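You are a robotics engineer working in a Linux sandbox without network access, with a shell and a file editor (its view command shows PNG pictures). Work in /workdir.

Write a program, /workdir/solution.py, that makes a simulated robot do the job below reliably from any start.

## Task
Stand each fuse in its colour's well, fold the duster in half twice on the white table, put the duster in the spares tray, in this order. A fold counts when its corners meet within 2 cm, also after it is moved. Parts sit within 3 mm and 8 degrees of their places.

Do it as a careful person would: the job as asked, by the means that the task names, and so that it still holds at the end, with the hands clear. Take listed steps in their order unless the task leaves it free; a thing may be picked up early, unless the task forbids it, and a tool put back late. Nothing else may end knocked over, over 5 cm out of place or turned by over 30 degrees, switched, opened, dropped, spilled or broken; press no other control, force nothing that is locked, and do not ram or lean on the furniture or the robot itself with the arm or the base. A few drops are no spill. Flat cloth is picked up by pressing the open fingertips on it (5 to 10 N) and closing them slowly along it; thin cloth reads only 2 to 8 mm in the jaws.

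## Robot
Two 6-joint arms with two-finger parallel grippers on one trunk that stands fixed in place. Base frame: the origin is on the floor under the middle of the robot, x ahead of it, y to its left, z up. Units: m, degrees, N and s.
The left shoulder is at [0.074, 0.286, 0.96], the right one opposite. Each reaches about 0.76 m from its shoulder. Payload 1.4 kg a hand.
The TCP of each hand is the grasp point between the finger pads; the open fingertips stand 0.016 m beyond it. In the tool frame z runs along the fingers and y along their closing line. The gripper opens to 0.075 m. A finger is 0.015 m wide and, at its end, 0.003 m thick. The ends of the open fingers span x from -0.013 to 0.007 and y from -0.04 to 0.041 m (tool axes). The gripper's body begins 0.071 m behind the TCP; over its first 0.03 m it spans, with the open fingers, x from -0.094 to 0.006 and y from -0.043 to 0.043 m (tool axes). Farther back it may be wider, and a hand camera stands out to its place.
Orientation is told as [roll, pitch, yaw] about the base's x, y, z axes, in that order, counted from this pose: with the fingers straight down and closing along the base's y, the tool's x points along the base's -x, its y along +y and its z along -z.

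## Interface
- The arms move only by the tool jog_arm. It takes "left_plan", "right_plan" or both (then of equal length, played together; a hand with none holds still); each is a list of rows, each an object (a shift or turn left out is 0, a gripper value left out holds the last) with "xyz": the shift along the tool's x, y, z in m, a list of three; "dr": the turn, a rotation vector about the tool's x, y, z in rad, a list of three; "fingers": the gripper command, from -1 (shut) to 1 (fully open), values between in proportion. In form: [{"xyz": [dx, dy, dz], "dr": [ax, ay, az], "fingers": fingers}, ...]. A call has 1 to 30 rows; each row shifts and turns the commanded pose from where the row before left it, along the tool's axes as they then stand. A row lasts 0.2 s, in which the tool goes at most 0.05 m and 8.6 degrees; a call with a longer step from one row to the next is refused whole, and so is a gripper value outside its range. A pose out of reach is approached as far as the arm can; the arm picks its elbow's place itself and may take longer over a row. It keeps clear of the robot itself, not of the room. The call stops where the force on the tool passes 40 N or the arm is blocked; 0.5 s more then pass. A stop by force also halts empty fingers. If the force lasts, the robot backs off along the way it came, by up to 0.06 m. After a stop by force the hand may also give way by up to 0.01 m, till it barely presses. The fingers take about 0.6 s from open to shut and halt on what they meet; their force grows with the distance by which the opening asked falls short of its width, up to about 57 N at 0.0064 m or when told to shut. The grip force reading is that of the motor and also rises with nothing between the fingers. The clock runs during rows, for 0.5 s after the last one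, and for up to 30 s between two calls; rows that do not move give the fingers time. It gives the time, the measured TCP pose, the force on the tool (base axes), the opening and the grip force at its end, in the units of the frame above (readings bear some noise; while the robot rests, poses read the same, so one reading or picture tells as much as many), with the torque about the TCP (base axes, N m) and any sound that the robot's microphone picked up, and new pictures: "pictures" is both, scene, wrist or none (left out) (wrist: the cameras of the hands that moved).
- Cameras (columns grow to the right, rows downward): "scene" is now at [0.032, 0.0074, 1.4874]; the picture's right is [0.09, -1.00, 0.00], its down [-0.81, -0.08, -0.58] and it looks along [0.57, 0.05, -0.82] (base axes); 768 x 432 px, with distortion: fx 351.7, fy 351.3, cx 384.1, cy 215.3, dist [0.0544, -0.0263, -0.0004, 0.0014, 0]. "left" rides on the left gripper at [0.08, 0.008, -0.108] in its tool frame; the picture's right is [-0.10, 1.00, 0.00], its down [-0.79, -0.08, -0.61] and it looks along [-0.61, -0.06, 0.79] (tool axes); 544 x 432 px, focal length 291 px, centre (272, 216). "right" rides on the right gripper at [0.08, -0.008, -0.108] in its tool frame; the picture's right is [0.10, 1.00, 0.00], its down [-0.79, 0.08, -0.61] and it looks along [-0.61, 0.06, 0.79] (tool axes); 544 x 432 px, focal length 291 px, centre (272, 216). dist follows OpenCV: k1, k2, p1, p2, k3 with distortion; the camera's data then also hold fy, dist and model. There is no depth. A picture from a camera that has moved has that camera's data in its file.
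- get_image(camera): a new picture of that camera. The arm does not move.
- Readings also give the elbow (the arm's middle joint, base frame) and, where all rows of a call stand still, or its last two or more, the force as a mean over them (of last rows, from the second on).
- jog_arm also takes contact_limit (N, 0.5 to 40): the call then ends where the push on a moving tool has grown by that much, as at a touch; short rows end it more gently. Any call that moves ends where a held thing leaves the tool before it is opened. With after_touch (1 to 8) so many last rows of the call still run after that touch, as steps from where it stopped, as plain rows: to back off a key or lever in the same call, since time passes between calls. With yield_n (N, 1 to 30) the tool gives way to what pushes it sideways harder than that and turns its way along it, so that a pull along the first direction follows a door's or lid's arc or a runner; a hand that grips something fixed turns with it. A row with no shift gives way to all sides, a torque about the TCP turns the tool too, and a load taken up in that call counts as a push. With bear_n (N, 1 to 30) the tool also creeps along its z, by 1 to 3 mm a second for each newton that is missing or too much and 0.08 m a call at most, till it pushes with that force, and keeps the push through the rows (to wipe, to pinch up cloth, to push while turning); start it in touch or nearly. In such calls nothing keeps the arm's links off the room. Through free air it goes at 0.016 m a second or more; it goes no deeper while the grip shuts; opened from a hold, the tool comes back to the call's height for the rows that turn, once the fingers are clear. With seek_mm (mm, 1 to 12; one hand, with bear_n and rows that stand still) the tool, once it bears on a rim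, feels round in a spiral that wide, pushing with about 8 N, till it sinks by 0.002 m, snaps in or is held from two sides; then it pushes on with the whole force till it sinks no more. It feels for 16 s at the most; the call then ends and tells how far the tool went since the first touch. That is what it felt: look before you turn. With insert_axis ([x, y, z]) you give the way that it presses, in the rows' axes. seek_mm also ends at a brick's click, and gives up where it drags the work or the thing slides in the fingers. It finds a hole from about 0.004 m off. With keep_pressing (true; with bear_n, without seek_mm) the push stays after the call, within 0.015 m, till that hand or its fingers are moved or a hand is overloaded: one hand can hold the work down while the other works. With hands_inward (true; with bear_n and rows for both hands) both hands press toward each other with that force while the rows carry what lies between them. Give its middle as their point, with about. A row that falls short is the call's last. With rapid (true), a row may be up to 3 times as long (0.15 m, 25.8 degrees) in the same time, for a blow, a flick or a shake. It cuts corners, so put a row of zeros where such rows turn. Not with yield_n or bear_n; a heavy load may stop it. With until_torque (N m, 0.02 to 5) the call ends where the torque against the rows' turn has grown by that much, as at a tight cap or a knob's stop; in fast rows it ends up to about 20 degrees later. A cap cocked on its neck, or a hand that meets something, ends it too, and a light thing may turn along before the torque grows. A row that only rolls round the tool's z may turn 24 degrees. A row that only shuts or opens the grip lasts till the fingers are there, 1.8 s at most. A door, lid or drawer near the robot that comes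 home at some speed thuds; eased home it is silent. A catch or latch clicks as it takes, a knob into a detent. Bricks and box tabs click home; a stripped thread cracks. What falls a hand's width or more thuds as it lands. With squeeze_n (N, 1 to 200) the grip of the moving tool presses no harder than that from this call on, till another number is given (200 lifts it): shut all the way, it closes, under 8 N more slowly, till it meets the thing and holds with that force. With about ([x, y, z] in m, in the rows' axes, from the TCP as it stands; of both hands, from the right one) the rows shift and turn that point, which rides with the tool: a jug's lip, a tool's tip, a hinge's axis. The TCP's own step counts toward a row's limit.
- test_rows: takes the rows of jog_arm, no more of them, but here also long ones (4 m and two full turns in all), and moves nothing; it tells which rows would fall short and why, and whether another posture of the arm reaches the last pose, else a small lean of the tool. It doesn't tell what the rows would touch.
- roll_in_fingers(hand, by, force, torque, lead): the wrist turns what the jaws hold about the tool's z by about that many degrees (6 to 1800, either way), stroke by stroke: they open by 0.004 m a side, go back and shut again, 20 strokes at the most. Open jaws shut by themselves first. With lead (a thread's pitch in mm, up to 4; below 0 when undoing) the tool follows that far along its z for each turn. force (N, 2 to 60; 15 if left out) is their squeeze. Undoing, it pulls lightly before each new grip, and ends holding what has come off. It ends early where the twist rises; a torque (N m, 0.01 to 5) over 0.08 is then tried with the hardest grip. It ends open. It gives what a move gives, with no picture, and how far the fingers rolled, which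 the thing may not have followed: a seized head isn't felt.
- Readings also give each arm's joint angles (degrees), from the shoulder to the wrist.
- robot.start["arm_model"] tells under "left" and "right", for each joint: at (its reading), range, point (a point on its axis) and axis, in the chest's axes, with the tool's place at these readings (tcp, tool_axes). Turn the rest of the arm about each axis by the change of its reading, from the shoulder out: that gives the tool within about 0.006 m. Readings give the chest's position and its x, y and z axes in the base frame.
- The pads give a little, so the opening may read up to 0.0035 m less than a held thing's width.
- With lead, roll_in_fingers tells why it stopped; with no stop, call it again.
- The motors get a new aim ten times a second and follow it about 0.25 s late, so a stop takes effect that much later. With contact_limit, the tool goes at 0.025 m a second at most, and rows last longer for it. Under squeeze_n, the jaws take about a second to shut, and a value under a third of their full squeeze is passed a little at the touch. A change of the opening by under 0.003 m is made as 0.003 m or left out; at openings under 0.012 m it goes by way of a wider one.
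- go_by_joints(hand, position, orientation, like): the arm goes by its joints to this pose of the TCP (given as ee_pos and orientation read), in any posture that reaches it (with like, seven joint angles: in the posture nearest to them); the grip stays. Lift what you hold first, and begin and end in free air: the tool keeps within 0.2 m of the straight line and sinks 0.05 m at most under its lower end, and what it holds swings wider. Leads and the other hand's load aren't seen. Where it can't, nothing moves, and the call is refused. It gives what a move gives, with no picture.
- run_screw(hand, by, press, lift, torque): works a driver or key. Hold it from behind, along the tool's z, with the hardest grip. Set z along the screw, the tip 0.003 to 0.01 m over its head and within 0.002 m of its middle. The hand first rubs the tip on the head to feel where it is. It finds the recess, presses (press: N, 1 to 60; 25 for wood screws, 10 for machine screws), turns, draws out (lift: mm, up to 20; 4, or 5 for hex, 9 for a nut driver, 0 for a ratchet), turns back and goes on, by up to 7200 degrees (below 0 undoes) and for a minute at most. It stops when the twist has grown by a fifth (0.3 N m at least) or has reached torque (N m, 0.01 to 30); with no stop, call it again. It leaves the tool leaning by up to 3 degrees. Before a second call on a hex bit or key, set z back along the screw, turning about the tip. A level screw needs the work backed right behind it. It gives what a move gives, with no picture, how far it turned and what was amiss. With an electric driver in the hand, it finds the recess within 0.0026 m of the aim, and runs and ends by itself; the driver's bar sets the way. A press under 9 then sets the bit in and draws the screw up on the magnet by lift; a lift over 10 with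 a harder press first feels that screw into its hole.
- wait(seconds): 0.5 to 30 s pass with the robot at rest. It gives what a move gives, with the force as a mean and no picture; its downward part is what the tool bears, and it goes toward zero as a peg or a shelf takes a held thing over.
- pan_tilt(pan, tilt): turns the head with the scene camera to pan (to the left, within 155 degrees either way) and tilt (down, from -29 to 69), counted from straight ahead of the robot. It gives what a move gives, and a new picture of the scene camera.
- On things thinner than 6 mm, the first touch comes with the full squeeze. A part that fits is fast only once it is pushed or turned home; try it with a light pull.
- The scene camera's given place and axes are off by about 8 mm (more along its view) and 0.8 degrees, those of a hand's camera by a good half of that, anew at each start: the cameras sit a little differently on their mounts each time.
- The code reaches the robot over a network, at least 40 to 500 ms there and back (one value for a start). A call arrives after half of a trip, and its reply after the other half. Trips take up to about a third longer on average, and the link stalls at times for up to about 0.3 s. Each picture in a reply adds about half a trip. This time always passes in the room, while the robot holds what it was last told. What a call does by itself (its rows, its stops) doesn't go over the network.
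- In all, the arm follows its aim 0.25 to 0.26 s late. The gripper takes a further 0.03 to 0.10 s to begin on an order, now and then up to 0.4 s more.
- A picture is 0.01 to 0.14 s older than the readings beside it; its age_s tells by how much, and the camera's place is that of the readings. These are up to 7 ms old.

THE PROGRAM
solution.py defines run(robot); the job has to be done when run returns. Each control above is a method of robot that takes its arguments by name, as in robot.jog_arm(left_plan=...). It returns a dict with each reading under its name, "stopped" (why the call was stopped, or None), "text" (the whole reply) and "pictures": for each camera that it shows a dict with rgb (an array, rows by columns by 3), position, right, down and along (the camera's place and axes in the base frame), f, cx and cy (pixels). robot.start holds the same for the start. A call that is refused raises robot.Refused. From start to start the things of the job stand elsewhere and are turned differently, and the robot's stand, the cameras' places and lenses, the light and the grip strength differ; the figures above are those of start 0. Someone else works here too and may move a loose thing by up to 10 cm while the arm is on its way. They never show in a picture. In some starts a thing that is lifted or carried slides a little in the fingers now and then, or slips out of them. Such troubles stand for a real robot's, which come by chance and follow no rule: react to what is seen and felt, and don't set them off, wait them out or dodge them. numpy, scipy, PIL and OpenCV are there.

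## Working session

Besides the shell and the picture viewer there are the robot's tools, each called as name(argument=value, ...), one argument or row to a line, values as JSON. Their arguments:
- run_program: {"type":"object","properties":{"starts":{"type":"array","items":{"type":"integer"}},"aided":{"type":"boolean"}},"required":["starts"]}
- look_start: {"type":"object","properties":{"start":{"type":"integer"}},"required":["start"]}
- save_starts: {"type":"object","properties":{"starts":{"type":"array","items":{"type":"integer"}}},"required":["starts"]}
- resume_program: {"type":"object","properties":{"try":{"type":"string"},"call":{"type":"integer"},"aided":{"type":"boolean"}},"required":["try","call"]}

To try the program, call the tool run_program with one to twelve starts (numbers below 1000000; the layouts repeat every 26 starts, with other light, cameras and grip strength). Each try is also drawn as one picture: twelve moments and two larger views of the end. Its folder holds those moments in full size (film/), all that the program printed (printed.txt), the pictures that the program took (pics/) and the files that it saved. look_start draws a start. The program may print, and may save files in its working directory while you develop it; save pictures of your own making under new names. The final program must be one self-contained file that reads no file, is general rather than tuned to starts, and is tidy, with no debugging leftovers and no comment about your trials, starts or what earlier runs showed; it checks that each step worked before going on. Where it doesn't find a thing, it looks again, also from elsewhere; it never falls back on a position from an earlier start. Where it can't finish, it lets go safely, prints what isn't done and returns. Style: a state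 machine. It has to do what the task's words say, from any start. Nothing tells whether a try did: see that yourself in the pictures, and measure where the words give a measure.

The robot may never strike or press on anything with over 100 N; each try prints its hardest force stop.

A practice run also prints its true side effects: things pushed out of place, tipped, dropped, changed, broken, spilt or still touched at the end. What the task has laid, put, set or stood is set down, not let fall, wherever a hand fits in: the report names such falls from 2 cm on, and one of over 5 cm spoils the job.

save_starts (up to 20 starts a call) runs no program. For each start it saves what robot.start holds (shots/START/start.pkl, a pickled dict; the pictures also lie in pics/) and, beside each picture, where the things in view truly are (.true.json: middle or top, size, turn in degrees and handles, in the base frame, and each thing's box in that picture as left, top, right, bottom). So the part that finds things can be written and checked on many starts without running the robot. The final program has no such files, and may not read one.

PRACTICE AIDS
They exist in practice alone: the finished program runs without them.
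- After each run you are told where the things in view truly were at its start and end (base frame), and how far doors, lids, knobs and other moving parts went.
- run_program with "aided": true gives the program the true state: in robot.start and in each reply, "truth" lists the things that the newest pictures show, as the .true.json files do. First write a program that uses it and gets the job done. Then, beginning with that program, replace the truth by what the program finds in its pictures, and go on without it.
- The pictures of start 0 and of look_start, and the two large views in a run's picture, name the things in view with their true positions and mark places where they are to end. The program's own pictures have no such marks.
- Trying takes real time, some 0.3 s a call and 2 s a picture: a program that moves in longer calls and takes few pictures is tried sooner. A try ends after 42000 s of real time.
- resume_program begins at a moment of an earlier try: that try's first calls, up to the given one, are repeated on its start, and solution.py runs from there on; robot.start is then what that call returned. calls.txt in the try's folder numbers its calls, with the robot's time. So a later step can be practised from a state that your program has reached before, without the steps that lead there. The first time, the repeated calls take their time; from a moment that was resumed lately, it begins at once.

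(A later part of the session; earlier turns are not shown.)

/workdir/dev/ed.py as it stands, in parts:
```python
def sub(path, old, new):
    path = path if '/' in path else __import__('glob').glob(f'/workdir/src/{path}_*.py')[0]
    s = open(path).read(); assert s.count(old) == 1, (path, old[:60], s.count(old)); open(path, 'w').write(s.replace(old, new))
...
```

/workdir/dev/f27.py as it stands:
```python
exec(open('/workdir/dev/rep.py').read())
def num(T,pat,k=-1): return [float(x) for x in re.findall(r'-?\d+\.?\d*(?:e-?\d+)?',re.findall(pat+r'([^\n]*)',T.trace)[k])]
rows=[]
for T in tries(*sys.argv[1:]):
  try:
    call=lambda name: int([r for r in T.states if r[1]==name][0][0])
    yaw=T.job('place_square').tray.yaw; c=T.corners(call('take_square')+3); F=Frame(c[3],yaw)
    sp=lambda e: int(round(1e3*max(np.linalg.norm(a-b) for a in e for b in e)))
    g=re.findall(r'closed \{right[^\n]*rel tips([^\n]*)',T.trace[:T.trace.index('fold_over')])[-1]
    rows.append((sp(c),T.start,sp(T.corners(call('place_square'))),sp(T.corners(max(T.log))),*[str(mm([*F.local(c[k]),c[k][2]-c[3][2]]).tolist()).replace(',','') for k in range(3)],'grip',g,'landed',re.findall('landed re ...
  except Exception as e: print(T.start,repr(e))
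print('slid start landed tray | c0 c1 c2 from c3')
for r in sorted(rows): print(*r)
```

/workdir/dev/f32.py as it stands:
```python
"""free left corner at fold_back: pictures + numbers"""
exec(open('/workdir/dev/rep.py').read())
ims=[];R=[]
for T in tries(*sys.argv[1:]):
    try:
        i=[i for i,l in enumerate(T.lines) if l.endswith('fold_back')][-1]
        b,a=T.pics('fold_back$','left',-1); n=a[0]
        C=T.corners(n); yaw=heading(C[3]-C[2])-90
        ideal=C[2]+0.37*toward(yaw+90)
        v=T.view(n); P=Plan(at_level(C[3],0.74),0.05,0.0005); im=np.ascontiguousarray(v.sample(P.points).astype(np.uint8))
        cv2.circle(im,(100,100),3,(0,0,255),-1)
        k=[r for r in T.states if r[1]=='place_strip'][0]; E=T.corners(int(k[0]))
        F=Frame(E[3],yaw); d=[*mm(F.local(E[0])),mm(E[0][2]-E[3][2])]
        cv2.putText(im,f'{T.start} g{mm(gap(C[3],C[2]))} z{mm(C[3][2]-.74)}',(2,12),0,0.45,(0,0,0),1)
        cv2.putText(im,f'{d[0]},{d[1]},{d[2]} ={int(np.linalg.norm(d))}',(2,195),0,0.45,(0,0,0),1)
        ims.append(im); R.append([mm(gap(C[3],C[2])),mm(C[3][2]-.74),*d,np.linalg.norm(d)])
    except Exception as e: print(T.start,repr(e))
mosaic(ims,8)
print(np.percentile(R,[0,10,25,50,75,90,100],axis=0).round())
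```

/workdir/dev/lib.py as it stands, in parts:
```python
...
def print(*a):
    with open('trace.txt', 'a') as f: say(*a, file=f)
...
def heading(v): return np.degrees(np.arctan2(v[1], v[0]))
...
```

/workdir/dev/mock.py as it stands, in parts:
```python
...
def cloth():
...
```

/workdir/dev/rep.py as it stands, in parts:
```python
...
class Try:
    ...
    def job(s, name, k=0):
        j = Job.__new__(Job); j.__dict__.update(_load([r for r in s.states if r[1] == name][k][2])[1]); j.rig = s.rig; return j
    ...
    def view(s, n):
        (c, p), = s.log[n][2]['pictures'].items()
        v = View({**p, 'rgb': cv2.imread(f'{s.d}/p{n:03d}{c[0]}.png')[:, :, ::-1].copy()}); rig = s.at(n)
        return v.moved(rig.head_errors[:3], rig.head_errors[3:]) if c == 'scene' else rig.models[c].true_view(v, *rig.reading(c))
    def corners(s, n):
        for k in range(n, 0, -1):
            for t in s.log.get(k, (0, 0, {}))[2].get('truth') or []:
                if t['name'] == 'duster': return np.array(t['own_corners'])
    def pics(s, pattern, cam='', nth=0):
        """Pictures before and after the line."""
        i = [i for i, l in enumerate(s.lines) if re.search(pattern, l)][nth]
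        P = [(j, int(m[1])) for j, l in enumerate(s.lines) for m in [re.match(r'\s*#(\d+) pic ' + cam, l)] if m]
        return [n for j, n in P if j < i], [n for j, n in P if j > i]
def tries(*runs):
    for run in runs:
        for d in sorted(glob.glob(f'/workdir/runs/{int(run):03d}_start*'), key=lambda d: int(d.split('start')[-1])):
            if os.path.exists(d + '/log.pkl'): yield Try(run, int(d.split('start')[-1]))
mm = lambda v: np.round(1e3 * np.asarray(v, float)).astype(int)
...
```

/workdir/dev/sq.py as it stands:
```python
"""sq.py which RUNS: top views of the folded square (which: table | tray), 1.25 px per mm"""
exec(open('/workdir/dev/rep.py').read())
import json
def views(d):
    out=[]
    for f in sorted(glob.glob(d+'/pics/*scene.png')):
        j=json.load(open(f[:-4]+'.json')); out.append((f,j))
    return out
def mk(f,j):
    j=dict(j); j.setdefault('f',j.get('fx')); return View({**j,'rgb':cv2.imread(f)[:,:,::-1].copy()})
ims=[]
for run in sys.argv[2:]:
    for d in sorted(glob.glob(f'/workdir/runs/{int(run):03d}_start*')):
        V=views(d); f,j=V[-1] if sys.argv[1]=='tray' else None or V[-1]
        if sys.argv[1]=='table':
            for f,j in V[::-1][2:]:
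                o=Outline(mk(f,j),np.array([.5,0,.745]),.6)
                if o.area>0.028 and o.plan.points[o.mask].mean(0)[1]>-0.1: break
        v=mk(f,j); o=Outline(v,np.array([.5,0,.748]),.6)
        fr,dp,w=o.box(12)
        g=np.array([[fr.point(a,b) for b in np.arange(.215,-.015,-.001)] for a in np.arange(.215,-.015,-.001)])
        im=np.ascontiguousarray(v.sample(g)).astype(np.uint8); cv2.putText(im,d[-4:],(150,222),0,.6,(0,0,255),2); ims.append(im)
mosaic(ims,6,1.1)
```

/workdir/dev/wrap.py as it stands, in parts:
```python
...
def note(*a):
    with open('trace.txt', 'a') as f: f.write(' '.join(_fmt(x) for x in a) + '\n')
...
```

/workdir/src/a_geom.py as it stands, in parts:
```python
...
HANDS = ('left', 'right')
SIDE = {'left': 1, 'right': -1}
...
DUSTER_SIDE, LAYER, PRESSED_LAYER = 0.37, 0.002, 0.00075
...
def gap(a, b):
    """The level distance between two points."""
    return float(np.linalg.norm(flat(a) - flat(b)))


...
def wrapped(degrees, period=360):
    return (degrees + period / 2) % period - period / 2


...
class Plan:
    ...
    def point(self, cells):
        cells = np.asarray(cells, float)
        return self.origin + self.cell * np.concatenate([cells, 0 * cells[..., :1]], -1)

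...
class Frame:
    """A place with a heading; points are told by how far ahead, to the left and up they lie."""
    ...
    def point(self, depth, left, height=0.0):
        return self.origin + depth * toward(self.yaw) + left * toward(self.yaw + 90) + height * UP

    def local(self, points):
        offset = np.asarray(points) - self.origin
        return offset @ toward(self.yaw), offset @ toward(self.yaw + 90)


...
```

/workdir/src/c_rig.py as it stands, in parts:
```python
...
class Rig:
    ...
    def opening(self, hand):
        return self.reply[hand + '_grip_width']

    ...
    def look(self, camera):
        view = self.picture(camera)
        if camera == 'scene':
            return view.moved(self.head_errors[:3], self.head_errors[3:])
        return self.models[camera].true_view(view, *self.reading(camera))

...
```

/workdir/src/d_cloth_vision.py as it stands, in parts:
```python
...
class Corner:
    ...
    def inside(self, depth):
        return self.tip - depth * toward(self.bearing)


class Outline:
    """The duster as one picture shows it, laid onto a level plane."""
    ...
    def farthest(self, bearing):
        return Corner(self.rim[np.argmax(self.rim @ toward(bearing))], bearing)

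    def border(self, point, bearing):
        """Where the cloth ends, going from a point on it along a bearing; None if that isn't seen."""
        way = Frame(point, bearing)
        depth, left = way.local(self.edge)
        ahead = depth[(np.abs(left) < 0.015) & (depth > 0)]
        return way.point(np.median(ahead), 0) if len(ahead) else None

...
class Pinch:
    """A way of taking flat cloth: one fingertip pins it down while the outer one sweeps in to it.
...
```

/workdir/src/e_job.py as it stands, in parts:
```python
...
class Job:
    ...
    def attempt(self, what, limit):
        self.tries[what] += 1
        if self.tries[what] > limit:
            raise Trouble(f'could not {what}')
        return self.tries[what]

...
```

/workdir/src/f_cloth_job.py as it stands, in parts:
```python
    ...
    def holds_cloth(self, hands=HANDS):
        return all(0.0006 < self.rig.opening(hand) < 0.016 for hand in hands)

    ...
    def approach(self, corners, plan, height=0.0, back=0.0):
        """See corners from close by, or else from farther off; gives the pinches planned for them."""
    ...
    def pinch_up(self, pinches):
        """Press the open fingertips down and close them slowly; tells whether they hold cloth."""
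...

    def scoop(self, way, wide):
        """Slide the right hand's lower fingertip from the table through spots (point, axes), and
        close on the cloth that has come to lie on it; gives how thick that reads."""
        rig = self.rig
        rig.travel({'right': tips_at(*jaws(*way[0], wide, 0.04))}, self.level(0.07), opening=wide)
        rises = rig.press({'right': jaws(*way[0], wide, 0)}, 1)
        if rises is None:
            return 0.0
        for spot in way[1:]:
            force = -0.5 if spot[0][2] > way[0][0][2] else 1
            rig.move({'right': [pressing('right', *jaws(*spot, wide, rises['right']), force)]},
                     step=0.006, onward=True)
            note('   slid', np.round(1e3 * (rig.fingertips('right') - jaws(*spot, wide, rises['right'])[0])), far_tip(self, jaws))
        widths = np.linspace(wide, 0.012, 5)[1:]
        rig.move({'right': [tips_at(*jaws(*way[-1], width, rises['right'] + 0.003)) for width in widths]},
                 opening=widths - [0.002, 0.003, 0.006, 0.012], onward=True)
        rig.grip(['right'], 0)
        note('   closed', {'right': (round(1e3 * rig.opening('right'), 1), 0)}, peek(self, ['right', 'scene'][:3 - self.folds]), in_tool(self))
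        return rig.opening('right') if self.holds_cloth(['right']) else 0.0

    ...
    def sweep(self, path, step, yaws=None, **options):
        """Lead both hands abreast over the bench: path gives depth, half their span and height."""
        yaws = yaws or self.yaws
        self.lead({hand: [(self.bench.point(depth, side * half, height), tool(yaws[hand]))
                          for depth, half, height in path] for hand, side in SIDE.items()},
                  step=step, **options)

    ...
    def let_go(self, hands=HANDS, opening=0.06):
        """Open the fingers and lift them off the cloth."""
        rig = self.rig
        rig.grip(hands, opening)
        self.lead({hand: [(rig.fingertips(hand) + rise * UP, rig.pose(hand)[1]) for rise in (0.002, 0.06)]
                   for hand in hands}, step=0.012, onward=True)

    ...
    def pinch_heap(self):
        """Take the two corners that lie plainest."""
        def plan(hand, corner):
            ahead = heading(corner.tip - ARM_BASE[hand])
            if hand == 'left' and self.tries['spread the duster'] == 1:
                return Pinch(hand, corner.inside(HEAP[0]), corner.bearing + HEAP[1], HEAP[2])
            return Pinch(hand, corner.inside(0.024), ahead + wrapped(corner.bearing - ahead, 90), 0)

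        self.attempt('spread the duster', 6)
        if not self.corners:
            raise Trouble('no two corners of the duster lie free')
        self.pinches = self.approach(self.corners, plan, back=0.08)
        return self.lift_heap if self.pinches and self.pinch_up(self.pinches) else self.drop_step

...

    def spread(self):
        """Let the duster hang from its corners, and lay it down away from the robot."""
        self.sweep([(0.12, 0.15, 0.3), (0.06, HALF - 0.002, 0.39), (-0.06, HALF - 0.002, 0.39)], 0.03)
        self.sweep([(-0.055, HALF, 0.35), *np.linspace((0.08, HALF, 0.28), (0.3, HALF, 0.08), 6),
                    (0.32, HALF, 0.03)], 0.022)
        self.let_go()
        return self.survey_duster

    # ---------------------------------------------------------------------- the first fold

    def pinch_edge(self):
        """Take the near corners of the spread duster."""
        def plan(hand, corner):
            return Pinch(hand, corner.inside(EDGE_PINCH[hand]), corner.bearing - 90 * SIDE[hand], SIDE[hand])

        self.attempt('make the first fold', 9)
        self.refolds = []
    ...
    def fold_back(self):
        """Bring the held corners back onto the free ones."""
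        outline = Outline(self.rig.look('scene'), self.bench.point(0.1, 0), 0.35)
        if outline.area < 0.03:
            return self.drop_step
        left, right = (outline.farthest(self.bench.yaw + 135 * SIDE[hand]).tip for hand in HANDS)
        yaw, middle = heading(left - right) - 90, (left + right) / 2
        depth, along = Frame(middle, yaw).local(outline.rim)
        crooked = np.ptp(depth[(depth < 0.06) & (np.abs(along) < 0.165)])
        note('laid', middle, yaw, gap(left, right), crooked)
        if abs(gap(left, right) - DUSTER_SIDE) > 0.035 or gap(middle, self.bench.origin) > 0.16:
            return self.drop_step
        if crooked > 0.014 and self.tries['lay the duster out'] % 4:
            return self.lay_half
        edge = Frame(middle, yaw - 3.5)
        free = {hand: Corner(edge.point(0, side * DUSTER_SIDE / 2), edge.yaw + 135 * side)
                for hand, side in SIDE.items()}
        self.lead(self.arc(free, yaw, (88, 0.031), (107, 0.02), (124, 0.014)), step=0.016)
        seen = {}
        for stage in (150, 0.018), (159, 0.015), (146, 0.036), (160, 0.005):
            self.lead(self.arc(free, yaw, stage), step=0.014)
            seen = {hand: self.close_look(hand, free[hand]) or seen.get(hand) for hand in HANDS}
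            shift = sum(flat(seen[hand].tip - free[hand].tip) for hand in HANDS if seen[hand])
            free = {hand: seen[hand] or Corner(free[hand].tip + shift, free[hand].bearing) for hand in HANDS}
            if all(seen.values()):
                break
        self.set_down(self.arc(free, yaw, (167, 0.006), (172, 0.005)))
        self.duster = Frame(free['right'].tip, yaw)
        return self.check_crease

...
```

```bash
cd /workdir && grep -n "self.pinches" src/*.py | cut -c1-150; grep -n "def attempt" -A8 src/e_job.py; cat > /tmp/v.py <<'E'
exec(open('/workdir/dev/rep.py').read())
R=[]
for T in tries(99,116,117,118,119,80,81,82,83):
    try: n=T.pics(' spread$','scene',0)[1][0]
    except IndexError: continue
    j=T.job('spread'); o=Outline(T.view(n), j.bench.point(0.1,0),0.35)
    left, right = (o.farthest(j.bench.yaw + 135 * SIDE[hand]).tip for hand in HANDS)
    yaw, middle = heading(left - right) - 90, (left + right) / 2
    depth, along = Frame(middle, yaw).local(o.rim)
    crooked = np.ptp(depth[(depth < 0.06) & (np.abs(along) < 0.165)])
    C=T.corners(n); R.append([T.run,T.start,mm(gap(left,right)),mm(crooked),round(yaw-j.bench.yaw),mm(gap(C[0],C[1])),mm(C[0][2]-.74),mm(C[1][2]-.74)])
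R=np.array(R); print(np.percentile(R,[0,5,25,50,75,95,100],axis=0).round().astype(int)); print(R[(R[:,2]<358)|(R[:,3]>14)|(R[:,5]<362)])
E
python /tmp/v.py
```

```text
src/e_job.py:44:        self.pinches, self.yaws = {}, {}        # how the hands took the cloth, and how they carry it
src/f_cloth_job.py:192:        self.pinches = self.approach(self.corners, plan, back=0.08)
src/f_cloth_job.py:193:        return self.lift_heap if self.pinches and self.pinch_up(self.pinches) else self.drop_step
src/f_cloth_job.py:198:        for hand, pinch in self.pinches.items():
src/f_cloth_job.py:202:        self.lead({hand: [pinch.spot(0, 0.025)] for hand, pinch in self.pinches.items()},
src/f_cloth_job.py:224:        self.pinches = self.approach(self.corners, plan)
src/f_cloth_job.py:225:        return self.lift_edge if self.pinches and self.pinch_up(self.pinches) else self.drop_step
src/f_cloth_job.py:231:                   for hand, pinch in self.pinches.items()}, step=0.012, onward=True)
src/f_cloth_job.py:361:        self.pinches = self.approach({'left': Corner(place.point(0.18, 0), yaw - 45)}, plan, 3 * LAYER)
src/f_cloth_job.py:363:        if not (corner and self.pinches and self.pinch_up(self.pinches)):
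src/f_cloth_job.py:366:        pinch = self.pinches['left']
62:    def attempt(self, what, limit):
63-        self.tries[what] += 1
64-        if self.tries[what] > limit:
65-            raise Trouble(f'could not {what}')
66-        return self.tries[what]
67-
68-    def level(self, height):
69-        return self.tray.table + height
70-
[[  80 1061  316    6  -34  244    1    1]
 [  80 1084  350    7   -3  352    1    2]
 [  82 1203  366    9    2  368    2    2]
 [  99 1266  368   10    5  370    2    2]
 [ 117 1309  371   14    8  370    3    2]
 [ 119 1340  374   72   11  372    3    2]
 [ 119 1357  378  139   13  374    7    6]]
[[  99 1265  346   35   10  349    3    2]
 [  99 1269  370   17    9  369    2    2]
 [ 116 1286  368   18    9  369    3    2]
 [ 116 1293  371   23   12  371    2    2]
 [ 117 1301  356  108   -1  359    2    2]
 [ 117 1305  316   88   -7  337    7    2]
 [ 117 1306  369   28   -2  370    3    2]
 [ 117 1337  374   15    6  374    2    2]
 [ 117 1340  366   16    7  370    2    2]
 [ 117 1345  370   17    7  370    1    2]
 [ 118 1309  366   21   13  368    3    2]
 [ 118 1319  328   90  -34  274    2    5]
 [ 118 1331  358   97   13  364    2    2]
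 [ 118 1357  348   47   -2  348    1    2]
 [ 119 1301  344  139    5  244    3    6]
 [ 119 1304  323   80    1  343    6    2]
 [ 119 1330  368   19   -2  368    2    2]
 [  80 1075  370   16   11  368    2    2]
 [  80 1080  371   16    4  371    2    2]
 [  81 1061  367   29   11  366    3    2]
 [  81 1151  366   27    5  363    3    1]
 [  82 1197  371   17    6  370    2    2]
 [  82 1202  357   30    9  366    2    2]
 [  82 1227  368   26    2  366    1    2]]
```

```bash
cd /workdir && cat > /tmp/e.py <<'E'
from ed import *
p='/workdir/src/f_cloth_job.py'; s=open(p).read()
a=s.index("    def spread(self):"); b=s.index("    # ---------------------------------------------------------------------- the first fold")
s=s[:a]+'''    def spread(self):
        """Let the duster hang and lay it down away from the robot, till its near edge lies straight."""
        tries = self.attempt('spread the duster', 18)
        self.sweep([(0.12, 0.145, 0.3), (0.06, 0.154, 0.39), (-0.06, 0.154, 0.39)], 0.03)
        self.sweep([(-0.055, 0.156, 0.35), *np.linspace((0.08, 0.156, 0.28), (0.3, 0.156, 0.08), 6),
                    (0.32, 0.156, 0.03)], 0.022)
        outline = Outline(self.rig.look('scene'), self.bench.point(0.1, 0), 0.35)
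        if outline.area > 0.03 and self.holds_cloth() and tries % 3:
            _, length, crooked = outline.near_edge(self.bench.yaw)
            note('   near edge', length, crooked)
            if length < DUSTER_SIDE - 0.01 or crooked > 0.032:
                return self.spread
        self.let_go()
        return self.survey_duster

'''+s[b:]
open(p,'w').write(s)
sub('f',"""            if hand == 'left' and self.tries['spread the duster'] == 1:
                return Pinch(hand, corner.inside(HEAP[0]), corner.bearing + HEAP[1], HEAP[2])
            return Pinch(hand, corner.inside(0.024), ahead + wrapped(corner.bearing - ahead, 90), 0)

        self.attempt('spread the duster', 6)
""","""            yaw = ahead + wrapped(corner.bearing - ahead, 90)
            lengthwise = abs(wrapped(yaw - corner.bearing, 180)) > 45
            return Pinch(hand, corner.inside(0.042 if lengthwise else 0.024), yaw, 0)

        self.attempt('pick the duster up', 6)
""")
sub('f','''        """Take the two corners that lie plainest."""
''','''        """Take the two corners that lie plainest, so far in that both fingertips are on the cloth."""
''')
sub('f',"""        self.pinches = self.approach(self.corners, plan, back=0.08)
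        return self.lift_heap if self.pinches and self.pinch_up(self.pinches) else self.drop_step
""","""        return self.lift_heap if self.pinch_corners(plan, back=0.08) else self.drop_step
""")
sub('f',"""        self.pinches = self.approach(self.corners, plan)
        return self.lift_edge if self.pinches and self.pinch_up(self.pinches) else self.drop_step
""","""        return self.lift_edge if self.pinch_corners(plan) else self.drop_step
""")
sub('f',"""    def scoop(self, way, wide):
""",'''    def pinch_corners(self, plan, back=0.0):
        """Take the chosen corners; a hand that misses tries once more while the other keeps hold."""
        self.pinches, empty = {}, HANDS
        for _ in range(2):
            pinches = self.approach({hand: self.corners[hand] for hand in empty}, plan, back=back)
            if not pinches:
                break
            self.pinches.update(pinches)
            if self.pinch_up(pinches):
                return True
            empty = [hand for hand in HANDS if not self.holds_cloth([hand])]
            self.let_go(empty, min(self.rig.opening(hand) for hand in empty))
        return False

    def scoop(self, way, wide):
''')
sub('f',"""        left, right = (outline.farthest(self.bench.yaw + 135 * SIDE[hand]).tip for hand in HANDS)
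        yaw, middle = heading(left - right) - 90, (left + right) / 2
        depth, along = Frame(middle, yaw).local(outline.rim)
        crooked = np.ptp(depth[(depth < 0.06) & (np.abs(along) < 0.165)])
        note('laid', middle, yaw, gap(left, right), crooked)
        if abs(gap(left, right) - DUSTER_SIDE) > 0.035 or gap(middle, self.bench.origin) > 0.16:
            return self.drop_step
        if crooked > 0.014 and self.tries['lay the duster out'] % 4:
            return self.lay_half
        edge = Frame(middle, yaw - 3.5)
""","""        edge, length, crooked = outline.near_edge(self.bench.yaw)
        note('laid', edge.origin, edge.yaw, length, crooked)
        if abs(length - DUSTER_SIDE) > 0.035 or gap(edge.origin, self.bench.origin) > 0.16:
            return self.lay_half if self.tries['lay the duster out'] % 4 else self.drop_step
        if crooked > 0.014 and self.tries['lay the duster out'] % 4:
            return self.lay_half
        yaw, edge = edge.yaw, Frame(edge.origin, edge.yaw - 3.5)
""")
sub('d',"""    def border(self, point, bearing):
""",'''    def near_edge(self, yaw):
        """The edge that faces the robot: its middle, its length, and how crooked it is."""
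        left, right = (self.farthest(yaw + 135 * SIDE[hand]).tip for hand in HANDS)
        edge = Frame((left + right) / 2, heading(left - right) - 90)
        depth, along = edge.local(self.rim)
        near = depth[(depth < 0.06) & (np.abs(along) < 0.165)]
        return edge, gap(left, right), np.ptp(near) if len(near) else np.inf

    def border(self, point, bearing):
''')
E
PYTHONPATH=dev python /tmp/e.py; sed -i "s/'spread the duster'/'pick the duster up'/" dev/w1.py dev/w2.py; grep -n "def wrapped" -A4 src/a_geom.py; cat dev/wrap.py | head -90; python dev/build.py extra=w2; V=0 python dev/mock.py 3 c | tail -3
```

```text
76:def wrapped(degrees, period=360):
77-    return (degrees + period / 2) % period - period / 2
78-
79-
80-def turn(vector):


# ---- development wrapper
import pickle, base64, time, zlib, traceback
np.set_printoptions(precision=4, suppress=True, linewidth=200)
def _fmt(a):
    if isinstance(a, (float, np.floating)): return '%.4g' % a
    if isinstance(a, np.ndarray): return '[' + ' '.join(_fmt(x) if a.ndim > 1 else '%g' % round(float(x), 4) for x in a) + ']'
    if isinstance(a, dict): return '{' + ', '.join(f'{k}: {_fmt(v)}' for k, v in a.items()) + '}'
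    if isinstance(a, (list, tuple)): return '(' + ', '.join(_fmt(v) for v in a) + ')'
    return str(a)
def note(*a):
    with open('trace.txt', 'a') as f: f.write(' '.join(_fmt(x) for x in a) + '\n')
TRUTH = {}
def in_tool(job):
    if 'duster' not in TRUTH: return ''
    c = np.array(TRUTH['duster']['own_corners']); b = job.place.yaw; M = np.array([toward(b), toward(b + 90), UP])
    return 'rel tips ' + _fmt(np.round(1e3 * (c[1:3] - job.rig.fingertips('right')) @ M.T))
def far_tip(job, jaws, tip=None):
    b = job.place.yaw; M = np.array([toward(b), toward(b + 90), UP])
    if tip is None:
        v = job.rig.look('right')
        if job.folds == 2: return ''
        tip = Outline(v, at_level(job.place.point(0.02, 0.02), job.felt['right'] + LAYER), 0.1, 0.001).farthest(b - 135).tip
    if 'duster' not in TRUTH: return ''
    c = np.array(TRUTH['duster']['own_corners'])[2]; low = job.rig.fingertips('right') - job.rig.pose('right')[1][:, 1] * (job.rig.opening('right') + 0.0046) / 2
    return 'seen-true ' + _fmt(np.round(1e3 * M @ (tip - c))) + (' true-tip ' + _fmt(np.round(1e3 * M @ (c - low))) if jaws else '')
LAST = [None]
def truth_note(b):
    if LAST[0] == TRUTH['duster']['own_corners']: return
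    LAST[0] = TRUTH['duster']['own_corners']
    t = TRUTH['duster']; c = np.array(t['own_corners']); M = np.array([toward(b), toward(b + 90), UP])
    rel = lambda i, j: np.round(1e3 * M @ (c[i] - c[j])).astype(int)
    note('TRUTH', np.round(1e3 * (c - [0, 0, 0.74])).astype(int), 'top', round(1e3 * (t.get('top_z') - 0.74)), '| 0-3', rel(0, 3), '1-2', rel(1, 2), '2-3', rel(2, 3), 'spread', round(1e3 * max(np.linalg.norm(a - b) for a in c for b in c)))
def peek(job, cams):
    for c in cams: job.rig.look(c)
    return ''
class Spy:
    def __init__(s, robot, n=0):
        s._r, s.n, s.start, s.Refused, s.log, s.rig = robot, n, robot.start, robot.Refused, {}, None
        for t in robot.start.get('truth') or []: TRUTH[t['name']] = t
    def __getattr__(s, name):
        def call(**kw):
            s.n += 1
            r = getattr(s._r, name)(**kw)
            for c, p in (r.get('pictures') or {}).items(): cv2.imwrite(f'p{s.n:03d}{c[0]}.png', p['rgb'][:, :, ::-1]); note(f'  #{s.n} pic {c}')
            for t in r.get('truth') or []:
                TRUTH[t['name']] = t
                if t['name'] == 'duster' and s.job.place: truth_note(s.job.place.yaw if s.job.folds else s.job.bench.yaw)
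            s.log[s.n] = (name, kw, {k: ({c: {a: b for a, b in p.items() if a != 'rgb'} for c, p in v.items()} if k == 'pictures' else v) for k, v in r.items()})
            extra = [l[:170] for l in r['text'].split('\n') if l and not any(l.startswith(k) for k in ('clock', 'left_', 'right_', 'chest', 'head', 'left joints', 'right joints'))]
            if name == 'jog_arm' and extra: note(f'  #{s.n} !', *extra)
            return r
        return call
def run(robot):
    call, blob = RESUME[min(RESUME, key=lambda t: abs(t - robot.start['clock']))] if RESUME else (0, '')
    spy = Spy(robot, call); job = spy.job = Job(spy); state = 'find_tray'
    if 'TABLE' in globals():
        import os, re
        m = re.search(r'start(\d+)', os.getcwd()); v = TABLE[int(m[1]) // 26 % len(TABLE) if m else int(os.environ.get('V', 0))]; globals().update(v); note('variant', v)
    if RESUME:
        state, saved, rig = _load(blob)
        job.__dict__.update(saved); job.rig.__dict__.update(rig)
    state = START_STATE or state
    def traced(f):
        def g():
            note(f"#{spy.n} t={job.rig.reply['clock']:.0f} {f.__name__}")
            with open('states.txt', 'a') as out: out.write(f'{spy.n} {f.__name__} ' + _dump((f.__name__, {k: v for k, v in job.__dict__.items() if k != 'rig' and not callable(v)}, {k: v for k, v in job.rig.__dict__.items() if k not in ('robot', 'reply')})) + f" {job.rig.reply['clock']}\n")
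            if f.__name__ == STOP_STATE: return None
            nxt = f()
            return nxt and traced(nxt)
        return g
    try: job.run(traced(getattr(job, state)))
    except Exception as e: note(traceback.format_exc()); print('CRASH', repr(e)[:200])
    finally: pickle.dump(spy.log, open('log.pkl', 'wb'))
import io
class _P(pickle.Pickler):
    def persistent_id(s, o):
        return o.__name__ if isinstance(o, type) and globals().get(o.__name__) is o and o.__module__ == Job.__module__ else None
    def reducer_override(s, o):
        return NotImplemented
class _U(pickle.Unpickler):
    def persistent_load(s, name): return globals()[name]
def _dump(x):
    b = io.BytesIO(); _P(b, 2).dump(x); return base64.b64encode(zlib.compress(b.getvalue())).decode()
def _load(text): return _U(io.BytesIO(zlib.decompress(base64.b64decode(text)))).load()

def show(job):
    """Close view of the far left corner from the far left side, and one from the head."""
    rig, end = job.rig, job.duster
2127 lines
The job is done.
time 9.95861268043518
```

run_program(
  starts=[1352,1354,1359,1362,1287,1367,1368,1369,1372,1373,1374,1375],
  aided=true,
)

```text
start 1352: the program ran to its end; ended at 597 s after 321 calls; force stops 0; side effects: none; picture: runs/120_start1352/film.png
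truly, at the start (base frame, m): green spare fuse middle [0.397, -0.263, 0.769], turned -96.0 degrees; red spare fuse middle [0.496, -0.064, 0.769], turned -45.0 degrees; blue spare fuse middle [0.402, -0.377, 0.769], turned -85.0 degrees; yellow spare fuse middle [0.382, -0.162, 0.769], turned -106.0 degrees; white spare fuse middle [0.405, -0.336, 0.769], turned -78.0 degrees; duster middle [0.502, 0.25, 0.762], its own corners [[0.434, 0.33, 0.741], [0.428, 0.2, 0.768], [0.493, 0.147, 0.741], [0.597, 0.379, 0.741]], 29% lying open; white table top [0.581, 0.05, 0.74], turned -77.0 degrees; spares tray top [0.642, -0.243, 0.744], turned -77.0 degrees; spares tray middle [0.612, -0.25, 0.755], turned -77.0 degrees
truly, at the end (base frame, m): green spare fuse middle [0.465, -0.178, 0.773], turned -96.0 degrees; red spare fuse middle [0.477, -0.228, 0.773], turned -4.0 degrees; blue spare fuse middle [0.487, -0.278, 0.773], turned -85.0 degrees; yellow spare fuse middle [0.499, -0.328, 0.773], turned -106.0 degrees; white spare fuse middle [0.51, -0.378, 0.773], turned -128.0 degrees; duster middle [0.642, -0.254, 0.751], its own corners [[0.605, -0.155, 0.748], [0.566, -0.157, 0.746], [0.565, -0.16, 0.75], [0.568, -0.156, 0.745]], 25% lying open; white table top [0.581, 0.05, 0.74], turned -77.0 degrees; spares tray top [0.642, -0.243, 0.744], turned -77.0 degrees; spares tray middle [0.612, -0.25, 0.755], turned -77.0 degrees
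The job is done.

start 1354: the program ran to its end; ended at 699 s after 359 calls; force stops 0; side effects: none; picture: runs/120_start1354/film.png
truly, at the start (base frame, m): green spare fuse middle [0.388, -0.235, 0.769], turned -63.0 degrees; red spare fuse middle [0.471, -0.045, 0.769], turned -35.0 degrees; blue spare fuse middle [0.535, -0.426, 0.769], turned -95.0 degrees; yellow spare fuse middle [0.379, -0.176, 0.769], turned -88.0 degrees; white spare fuse middle [0.423, -0.347, 0.769], turned -59.0 degrees; duster middle [0.492, 0.272, 0.762], its own corners [[0.421, 0.349, 0.741], [0.42, 0.219, 0.768], [0.487, 0.169, 0.741], [0.581, 0.404, 0.741]], 29% lying open; white table top [0.579, 0.076, 0.74], turned -75.0 degrees; spares tray top [0.653, -0.215, 0.744], turned -75.0 degrees; spares tray middle [0.623, -0.223, 0.755], turned -75.0 degrees
truly, at the end (base frame, m): green spare fuse middle [0.473, -0.158, 0.773], turned -69.0 degrees; red spare fuse middle [0.487, -0.207, 0.773], turned -35.0 degrees; blue spare fuse middle [0.5, -0.257, 0.773], turned -94.0 degrees; yellow spare fuse middle [0.513, -0.305, 0.773], turned -89.0 degrees; white spare fuse middle [0.527, -0.355, 0.773], turned -60.0 degrees; duster middle [0.648, -0.222, 0.749], its own corners [[0.589, -0.121, 0.747], [0.578, -0.119, 0.748], [0.576, -0.124, 0.757], [0.583, -0.118, 0.745]], 25% lying open; white table top [0.579, 0.076, 0.74], turned -75.0 degrees; spares tray top [0.653, -0.215, 0.744], turned -75.0 degrees; spares tray middle [0.623, -0.223, 0.755], turned -75.0 degrees
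The job is done.

start 1359: the program ran to its end; ended at 554 s after 277 calls; force stops 0; side effects: none; picture: runs/120_start1359/film.png
truly, at the start (base frame, m): green spare fuse middle [0.346, -0.268, 0.769], turned -77.0 degrees; red spare fuse middle [0.345, -0.072, 0.769], turned -89.0 degrees; blue spare fuse middle [0.474, -0.442, 0.769], turned -98.0 degrees; yellow spare fuse middle [0.299, -0.18, 0.769], turned -73.0 degrees; white spare fuse middle [0.337, -0.315, 0.769], turned -67.0 degrees; duster middle [0.425, 0.256, 0.762], its own corners [[0.354, 0.333, 0.741], [0.354, 0.203, 0.768], [0.421, 0.153, 0.741], [0.514, 0.389, 0.741]], 29% lying open; white table top [0.513, 0.06, 0.74], turned -75.0 degrees; spares tray top [0.589, -0.23, 0.744], turned -75.0 degrees; spares tray middle [0.559, -0.238, 0.755], turned -75.0 degrees
truly, at the end (base frame, m): green spare fuse middle [0.409, -0.173, 0.773], turned -108.0 degrees; red spare fuse middle [0.422, -0.223, 0.773], turned -89.0 degrees; blue spare fuse middle [0.436, -0.271, 0.773], turned -98.0 degrees; yellow spare fuse middle [0.449, -0.321, 0.773], turned -84.0 degrees; white spare fuse middle [0.463, -0.371, 0.773], turned -67.0 degrees; duster middle [0.58, -0.226, 0.75], its own corners [[0.512, -0.128, 0.747], [0.51, -0.124, 0.748], [0.508, -0.125, 0.75], [0.507, -0.126, 0.745]], 25% lying open; white table top [0.513, 0.06, 0.74], turned -75.0 degrees; spares tray top [0.589, -0.23, 0.744], turned -75.0 degrees; spares tray middle [0.559, -0.238, 0.755], turned -75.0 degrees
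The job is done.

start 1362: the program ran to its end; ended at 584 s after 294 calls; force stops 0; side effects: none; picture: runs/120_start1362/film.png
truly, at the start (base frame, m): green spare fuse middle [0.333, -0.297, 0.769], turned -60.0 degrees; red spare fuse middle [0.296, -0.118, 0.769], turned -77.0 degrees; blue spare fuse middle [0.362, -0.415, 0.769], turned -109.0 degrees; yellow spare fuse middle [0.31, -0.249, 0.769], turned -71.0 degrees; white spare fuse middle [0.34, -0.364, 0.769], turned -54.0 degrees; duster middle [0.413, 0.233, 0.762], its own corners [[0.342, 0.309, 0.741], [0.342, 0.179, 0.768], [0.41, 0.129, 0.741], [0.502, 0.366, 0.741]], 29% lying open; white table top [0.501, 0.037, 0.74], turned -75.0 degrees; spares tray top [0.577, -0.254, 0.744], turned -75.0 degrees; spares tray middle [0.547, -0.262, 0.755], turned -75.0 degrees
truly, at the end (base frame, m): green spare fuse middle [0.397, -0.197, 0.773], turned -29.0 degrees; red spare fuse middle [0.411, -0.246, 0.773], turned -78.0 degrees; blue spare fuse middle [0.425, -0.295, 0.773], turned -79.0 degrees; yellow spare fuse middle [0.438, -0.345, 0.773], turned -70.0 degrees; white spare fuse middle [0.451, -0.394, 0.773], turned -53.0 degrees; duster middle [0.576, -0.266, 0.748], its own corners [[0.491, -0.182, 0.747], [0.487, -0.181, 0.748], [0.486, -0.184, 0.749], [0.489, -0.181, 0.745]], 25% lying open; white table top [0.501, 0.037, 0.74], turned -75.0 degrees; spares tray top [0.577, -0.254, 0.744], turned -75.0 degrees; spares tray middle [0.547, -0.262, 0.755], turned -75.0 degrees
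The job is done.

start 1287: the program ran to its end; ended at 627 s after 293 calls; force stops 0; side effects: none; picture: runs/120_start1287/film.png
truly, at the start (base frame, m): green spare fuse middle [0.347, -0.313, 0.769], turned -78.0 degrees; red spare fuse middle [0.381, -0.116, 0.769], turned -55.0 degrees; blue spare fuse middle [0.384, -0.422, 0.769], turned -68.0 degrees; yellow spare fuse middle [0.3, -0.123, 0.769], turned -52.0 degrees; white spare fuse middle [0.33, -0.269, 0.769], turned -44.0 degrees; duster middle [0.439, 0.206, 0.762], its own corners [[0.367, 0.283, 0.741], [0.368, 0.153, 0.768], [0.435, 0.103, 0.741], [0.528, 0.339, 0.741]], 29% lying open; white table top [0.527, 0.011, 0.74], turned -75.0 degrees; spares tray top [0.603, -0.28, 0.744], turned -75.0 degrees; spares tray middle [0.573, -0.288, 0.755], turned -75.0 degrees
truly, at the end (base frame, m): green spare fuse middle [0.422, -0.223, 0.773], turned -42.0 degrees; red spare fuse middle [0.436, -0.272, 0.773], turned -45.0 degrees; blue spare fuse middle [0.45, -0.321, 0.773], turned -68.0 degrees; yellow spare fuse middle [0.464, -0.372, 0.773], turned -42.0 degrees; white spare fuse middle [0.477, -0.421, 0.773], turned -44.0 degrees; duster middle [0.595, -0.294, 0.749], its own corners [[0.537, -0.187, 0.748], [0.523, -0.196, 0.746], [0.523, -0.192, 0.747], [0.529, -0.188, 0.745]], 26% lying open; white table top [0.527, 0.011, 0.74], turned -75.0 degrees; spares tray top [0.603, -0.28, 0.744], turned -75.0 degrees; spares tray middle [0.573, -0.288, 0.755], turned -75.0 degrees
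The job is done.

start 1367: the program ran to its end; ended at 601 s after 333 calls; force stops 0; side effects: none; picture: runs/120_start1367/film.png
truly, at the start (base frame, m): green spare fuse middle [0.32, -0.288, 0.769], turned -56.0 degrees; red spare fuse middle [0.3, -0.082, 0.769], turned -102.0 degrees; blue spare fuse middle [0.361, -0.422, 0.769], turned -104.0 degrees; yellow spare fuse middle [0.318, -0.231, 0.769], turned -62.0 degrees; white spare fuse middle [0.347, -0.367, 0.769], turned -88.0 degrees; duster middle [0.415, 0.23, 0.762], its own corners [[0.344, 0.307, 0.741], [0.344, 0.177, 0.768], [0.411, 0.127, 0.741], [0.504, 0.363, 0.741]], 29% lying open; white table top [0.503, 0.034, 0.74], turned -75.0 degrees; spares tray top [0.578, -0.256, 0.744], turned -75.0 degrees; spares tray middle [0.548, -0.264, 0.755], turned -75.0 degrees
truly, at the end (base frame, m): green spare fuse middle [0.398, -0.2, 0.773], turned -56.0 degrees; red spare fuse middle [0.412, -0.249, 0.773], turned -102.0 degrees; blue spare fuse middle [0.425, -0.298, 0.773], turned -104.0 degrees; yellow spare fuse middle [0.438, -0.347, 0.773], turned -61.0 degrees; white spare fuse middle [0.452, -0.396, 0.773], turned -89.0 degrees; duster middle [0.574, -0.269, 0.749], its own corners [[0.487, -0.188, 0.747], [0.485, -0.183, 0.748], [0.483, -0.186, 0.753], [0.484, -0.187, 0.745]], 25% lying open; white table top [0.503, 0.034, 0.74], turned -75.0 degrees; spares tray top [0.578, -0.256, 0.744], turned -75.0 degrees; spares tray middle [0.548, -0.264, 0.755], turned -75.0 degrees
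The job is done.

start 1368: the program ran to its end; ended at 601 s after 338 calls; force stops 0; side effects: none; picture: runs/120_start1368/film.png
truly, at the start (base frame, m): green spare fuse middle [0.306, -0.284, 0.769], turned -70.0 degrees; red spare fuse middle [0.279, -0.124, 0.769], turned -102.0 degrees; blue spare fuse middle [0.499, -0.452, 0.769], turned -71.0 degrees; yellow spare fuse middle [0.332, -0.216, 0.769], turned -81.0 degrees; white spare fuse middle [0.342, -0.345, 0.769], turned -86.0 degrees; duster middle [0.42, 0.24, 0.762], its own corners [[0.349, 0.317, 0.741], [0.347, 0.187, 0.768], [0.414, 0.136, 0.741], [0.51, 0.371, 0.741]], 29% lying open; white table top [0.505, 0.043, 0.74], turned -75.0 degrees; spares tray top [0.576, -0.249, 0.744], turned -75.0 degrees; spares tray middle [0.546, -0.257, 0.755], turned -75.0 degrees
truly, at the end (base frame, m): green spare fuse middle [0.397, -0.19, 0.773], turned 0.0 degrees; red spare fuse middle [0.41, -0.239, 0.773], turned -142.0 degrees; blue spare fuse middle [0.422, -0.289, 0.773], turned -67.0 degrees; yellow spare fuse middle [0.436, -0.338, 0.773], turned -82.0 degrees; white spare fuse middle [0.449, -0.388, 0.773], turned -86.0 degrees; duster middle [0.572, -0.259, 0.749], its own corners [[0.482, -0.178, 0.746], [0.475, -0.181, 0.746], [0.476, -0.181, 0.748], [0.481, -0.181, 0.745]], 26% lying open; white table top [0.505, 0.043, 0.74], turned -75.0 degrees; spares tray top [0.576, -0.249, 0.744], turned -75.0 degrees; spares tray middle [0.546, -0.257, 0.755], turned -75.0 degrees
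The job is done.

start 1369: the program ran to its end; ended at 523 s after 288 calls; force stops 0; side effects: none; picture: runs/120_start1369/film.png
truly, at the start (base frame, m): green spare fuse middle [0.344, -0.306, 0.769], turned -85.0 degrees; red spare fuse middle [0.368, -0.11, 0.769], turned -98.0 degrees; blue spare fuse middle [0.382, -0.433, 0.769], turned -71.0 degrees; yellow spare fuse middle [0.324, -0.259, 0.769], turned -60.0 degrees; white spare fuse middle [0.365, -0.375, 0.769], turned -80.0 degrees; duster middle [0.441, 0.207, 0.762], its own corners [[0.371, 0.285, 0.741], [0.369, 0.155, 0.768], [0.436, 0.104, 0.741], [0.532, 0.339, 0.741]], 29% lying open; white table top [0.526, 0.01, 0.74], turned -76.0 degrees; spares tray top [0.597, -0.282, 0.744], turned -76.0 degrees; spares tray middle [0.567, -0.29, 0.755], turned -76.0 degrees
truly, at the end (base frame, m): green spare fuse middle [0.418, -0.223, 0.773], turned -45.0 degrees; red spare fuse middle [0.431, -0.272, 0.773], turned -98.0 degrees; blue spare fuse middle [0.444, -0.321, 0.773], turned -71.0 degrees; yellow spare fuse middle [0.457, -0.371, 0.773], turned -60.0 degrees; white spare fuse middle [0.47, -0.42, 0.773], turned -82.0 degrees; duster middle [0.594, -0.296, 0.75], its own corners [[0.525, -0.202, 0.747], [0.518, -0.194, 0.747], [0.512, -0.2, 0.75], [0.521, -0.198, 0.745]], 25% lying open; white table top [0.526, 0.01, 0.74], turned -76.0 degrees; spares tray top [0.597, -0.282, 0.744], turned -75.0 degrees; spares tray middle [0.567, -0.289, 0.755], turned -75.0 degrees
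The job is done.

start 1372: the program ran to its end; ended at 609 s after 302 calls; force stops 0; side effects: none; picture: runs/120_start1372/film.png
truly, at the start (base frame, m): green spare fuse middle [0.308, -0.295, 0.769], turned -72.0 degrees; red spare fuse middle [0.418, -0.094, 0.769], turned -107.0 degrees; blue spare fuse middle [0.345, -0.399, 0.769], turned -73.0 degrees; yellow spare fuse middle [0.317, -0.187, 0.769], turned -72.0 degrees; white spare fuse middle [0.325, -0.34, 0.769], turned -91.0 degrees; duster middle [0.437, 0.219, 0.762], its own corners [[0.37, 0.3, 0.741], [0.363, 0.17, 0.768], [0.428, 0.116, 0.741], [0.533, 0.347, 0.741]], 29% lying open; white table top [0.515, 0.019, 0.74], turned -78.0 degrees; spares tray top [0.575, -0.275, 0.744], turned -78.0 degrees; spares tray middle [0.545, -0.281, 0.755], turned -78.0 degrees
truly, at the end (base frame, m): green spare fuse middle [0.399, -0.208, 0.773], turned -72.0 degrees; red spare fuse middle [0.409, -0.258, 0.773], turned -107.0 degrees; blue spare fuse middle [0.42, -0.308, 0.773], turned -72.0 degrees; yellow spare fuse middle [0.431, -0.358, 0.773], turned -72.0 degrees; white spare fuse middle [0.443, -0.409, 0.773], turned -51.0 degrees; duster middle [0.574, -0.284, 0.749], its own corners [[0.485, -0.203, 0.747], [0.484, -0.202, 0.748], [0.483, -0.201, 0.752], [0.481, -0.204, 0.745]], 24% lying open; white table top [0.515, 0.019, 0.74], turned -78.0 degrees; spares tray top [0.575, -0.275, 0.744], turned -78.0 degrees; spares tray middle [0.545, -0.281, 0.755], turned -78.0 degrees
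The job is done.

start 1373: the program ran to its end; ended at 471 s after 280 calls; force stops 0; side effects: none; picture: runs/120_start1373/film.png
truly, at the start (base frame, m): green spare fuse middle [0.276, -0.317, 0.769], turned -78.0 degrees; red spare fuse middle [0.289, -0.129, 0.769], turned -100.0 degrees; blue spare fuse middle [0.366, -0.522, 0.769], turned -104.0 degrees; yellow spare fuse middle [0.236, -0.159, 0.769], turned -85.0 degrees; white spare fuse middle [0.256, -0.412, 0.769], turned -71.0 degrees; duster middle [0.447, 0.17, 0.762], its own corners [[0.39, 0.258, 0.741], [0.367, 0.13, 0.768], [0.424, 0.069, 0.741], [0.558, 0.284, 0.741]], 29% lying open; white table top [0.497, -0.039, 0.74], turned -85.0 degrees; spares tray top [0.519, -0.338, 0.744], turned -85.0 degrees; spares tray middle [0.488, -0.341, 0.755], turned -85.0 degrees
truly, at the end (base frame, m): green spare fuse middle [0.352, -0.249, 0.773], turned -129.0 degrees; red spare fuse middle [0.357, -0.301, 0.773], turned -140.0 degrees; blue spare fuse middle [0.362, -0.352, 0.773], turned -105.0 degrees; yellow spare fuse middle [0.365, -0.403, 0.773], turned -156.0 degrees; white spare fuse middle [0.37, -0.454, 0.773], turned -132.0 degrees; duster middle [0.515, -0.34, 0.749], its own corners [[0.424, -0.266, 0.747], [0.416, -0.264, 0.748], [0.414, -0.265, 0.749], [0.422, -0.264, 0.745]], 26% lying open; white table top [0.497, -0.039, 0.74], turned -85.0 degrees; spares tray top [0.519, -0.338, 0.744], turned -85.0 degrees; spares tray middle [0.488, -0.341, 0.755], turned -85.0 degrees
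The job is done.

start 1374: the program ran to its end; ended at 546 s after 296 calls; force stops 0; side effects: none; picture: runs/120_start1374/film.png
truly, at the start (base frame, m): green spare fuse middle [0.356, -0.258, 0.769], turned -73.0 degrees; red spare fuse middle [0.36, -0.096, 0.769], turned -88.0 degrees; blue spare fuse middle [0.412, -0.395, 0.769], turned -78.0 degrees; yellow spare fuse middle [0.344, -0.151, 0.769], turned -85.0 degrees; white spare fuse middle [0.382, -0.335, 0.769], turned -79.0 degrees; duster middle [0.438, 0.271, 0.762], its own corners [[0.364, 0.345, 0.741], [0.368, 0.215, 0.768], [0.437, 0.167, 0.741], [0.523, 0.406, 0.741]], 29% lying open; white table top [0.531, 0.077, 0.74], turned -73.0 degrees; spares tray top [0.614, -0.211, 0.744], turned -73.0 degrees; spares tray middle [0.584, -0.22, 0.755], turned -73.0 degrees
truly, at the end (base frame, m): green spare fuse middle [0.432, -0.159, 0.773], turned -62.0 degrees; red spare fuse middle [0.448, -0.209, 0.773], turned -90.0 degrees; blue spare fuse middle [0.463, -0.257, 0.773], turned -67.0 degrees; yellow spare fuse middle [0.477, -0.307, 0.773], turned -85.0 degrees; white spare fuse middle [0.493, -0.355, 0.773], turned -69.0 degrees; duster middle [0.611, -0.223, 0.749], its own corners [[0.525, -0.137, 0.747], [0.523, -0.137, 0.748], [0.523, -0.14, 0.758], [0.525, -0.137, 0.745]], 26% lying open; white table top [0.531, 0.077, 0.74], turned -73.0 degrees; spares tray top [0.614, -0.211, 0.744], turned -73.0 degrees; spares tray middle [0.584, -0.22, 0.755], turned -73.0 degrees
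The job is done.

start 1375: the program ran to its end; ended at 429 s after 225 calls; force stops 0; side effects: none; picture: runs/120_start1375/film.png
truly, at the start (base frame, m): green spare fuse middle [0.413, -0.256, 0.769], turned -87.0 degrees; red spare fuse middle [0.463, -0.034, 0.769], turned -60.0 degrees; blue spare fuse middle [0.441, -0.379, 0.769], turned -74.0 degrees; yellow spare fuse middle [0.423, -0.125, 0.769], turned -63.0 degrees; white spare fuse middle [0.44, -0.297, 0.769], turned -100.0 degrees; duster middle [0.571, 0.246, 0.762], its own corners [[0.508, 0.33, 0.741], [0.493, 0.201, 0.768], [0.555, 0.144, 0.741], [0.674, 0.368, 0.741]], 29% lying open; white table top [0.636, 0.041, 0.74], turned -81.0 degrees; spares tray top [0.677, -0.256, 0.744], turned -81.0 degrees; spares tray middle [0.647, -0.26, 0.755], turned -81.0 degrees
truly, at the end (base frame, m): green spare fuse middle [0.506, -0.178, 0.773], turned -87.0 degrees; red spare fuse middle [0.514, -0.229, 0.773], turned -61.0 degrees; blue spare fuse middle [0.521, -0.28, 0.773], turned -73.0 degrees; yellow spare fuse middle [0.53, -0.331, 0.773], turned -63.0 degrees; white spare fuse middle [0.537, -0.381, 0.773], turned -70.0 degrees; duster middle [0.545, 0.266, 0.744], its own corners [[0.435, 0.406, 0.741], [0.374, 0.086, 0.742], [0.744, 0.092, 0.75], [0.686, 0.416, 0.741]], 84% lying open; white table top [0.636, 0.041, 0.74], turned -81.0 degrees; spares tray top [0.677, -0.256, 0.744], turned -81.0 degrees; spares tray middle [0.647, -0.26, 0.755], turned -81.0 degrees
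Not done: fold the duster twice; put the duster in the tray
```

```bash
cd /workdir && R=$(ls runs | tail -1 | cut -c1-3) && cp -r src /tmp/src_$R && python dev/f27.py $R | tail -16; python dev/f32.py $R; cp /tmp/a.png /tmp/b.png; python dev/sq.py tray $R
```

```text
1375 IndexError('list index out of range')
slid start landed tray | c0 c1 c2 from c3
7 1362 7 6 [2 -1 2] [-2 0 3] [-4 -3 5] grip  [[-19 -16 14] [-24 -17 14]] landed  [[-19 35 22] [-20 38 27]]
7 1373 8 10 [2 -1 2] [-2 -6 2] [-5 -2 4] grip  [[-6 -27 10] [-9 -31 10]] landed  [[-4 24 16] [-6 32 20]]
8 1368 10 8 [3 2 1] [-3 -1 1] [-4 -2 4] grip  [[-4 -24 12] [-8 -29 12]] landed  [[-6 23 26] [-5 29 30]]
9 1372 9 8 [6 3 3] [5 -1 4] [6 4 5] grip  [[-18 -16 6] [-17 -24 5]] landed  [[-18 24 18] [-14 36 21]]
10 1359 10 6 [4 1 1] [-1 8 2] [-2 8 3] grip  [[-6 -25 5] [-7 -31 5]] landed  [[-8 28 18] [-7 37 22]]
11 1367 11 8 [3 -2 2] [3 7 2] [1 4 10] grip  [[-7 -32 10] [-10 -37 11]] landed  [[-8 18 21] [-7 26 26]]
12 1374 12 13 [-3 2 2] [-1 0 3] [-2 -4 11] grip  [[-12 -30 9] [-15 -33 8]] landed  [[-12 11 19] [-9 17 23]]
14 1369 13 13 [4 -4 2] [-2 7 0] [-8 3 3] grip  [[-9 -18 10] [-15 -17 11]] landed  [[-12 40 21] [-14 43 26]]
16 1354 16 17 [6 -3 2] [-6 2 0] [-9 -2 10] grip  [[5 -35 19] [3 -39 19]] landed  [[4 23 30] [4 30 35]]
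17 1287 17 17 [8 3 6] [-3 -8 2] [-4 -5 4] grip  [[-18 -29 19] [-17 -37 18]] landed  [[-19 9 28] [-13 21 32]]
43 1352 54 40 [41 0 13] [5 -9 2] [3 -18 6] grip  [[-5 -27 13] [-10 12 -13]] landed  [[-6 16 24] [-9 -29 21]]
1375 IndexError('list index out of range')
[[367.   1.  -2.  -6.   2.   3.]
 [367.   1.   2.  -2.   3.   5.]
 [368.   1.   4.  -2.   3.   7.]
 [368.   1.   9.   0.   4.   9.]
 [370.   1.  17.   2.   9.  20.]
 [372.   1.  23.   2.  10.  29.]
 [373.   1.  36.   3.  21.  37.]]
```

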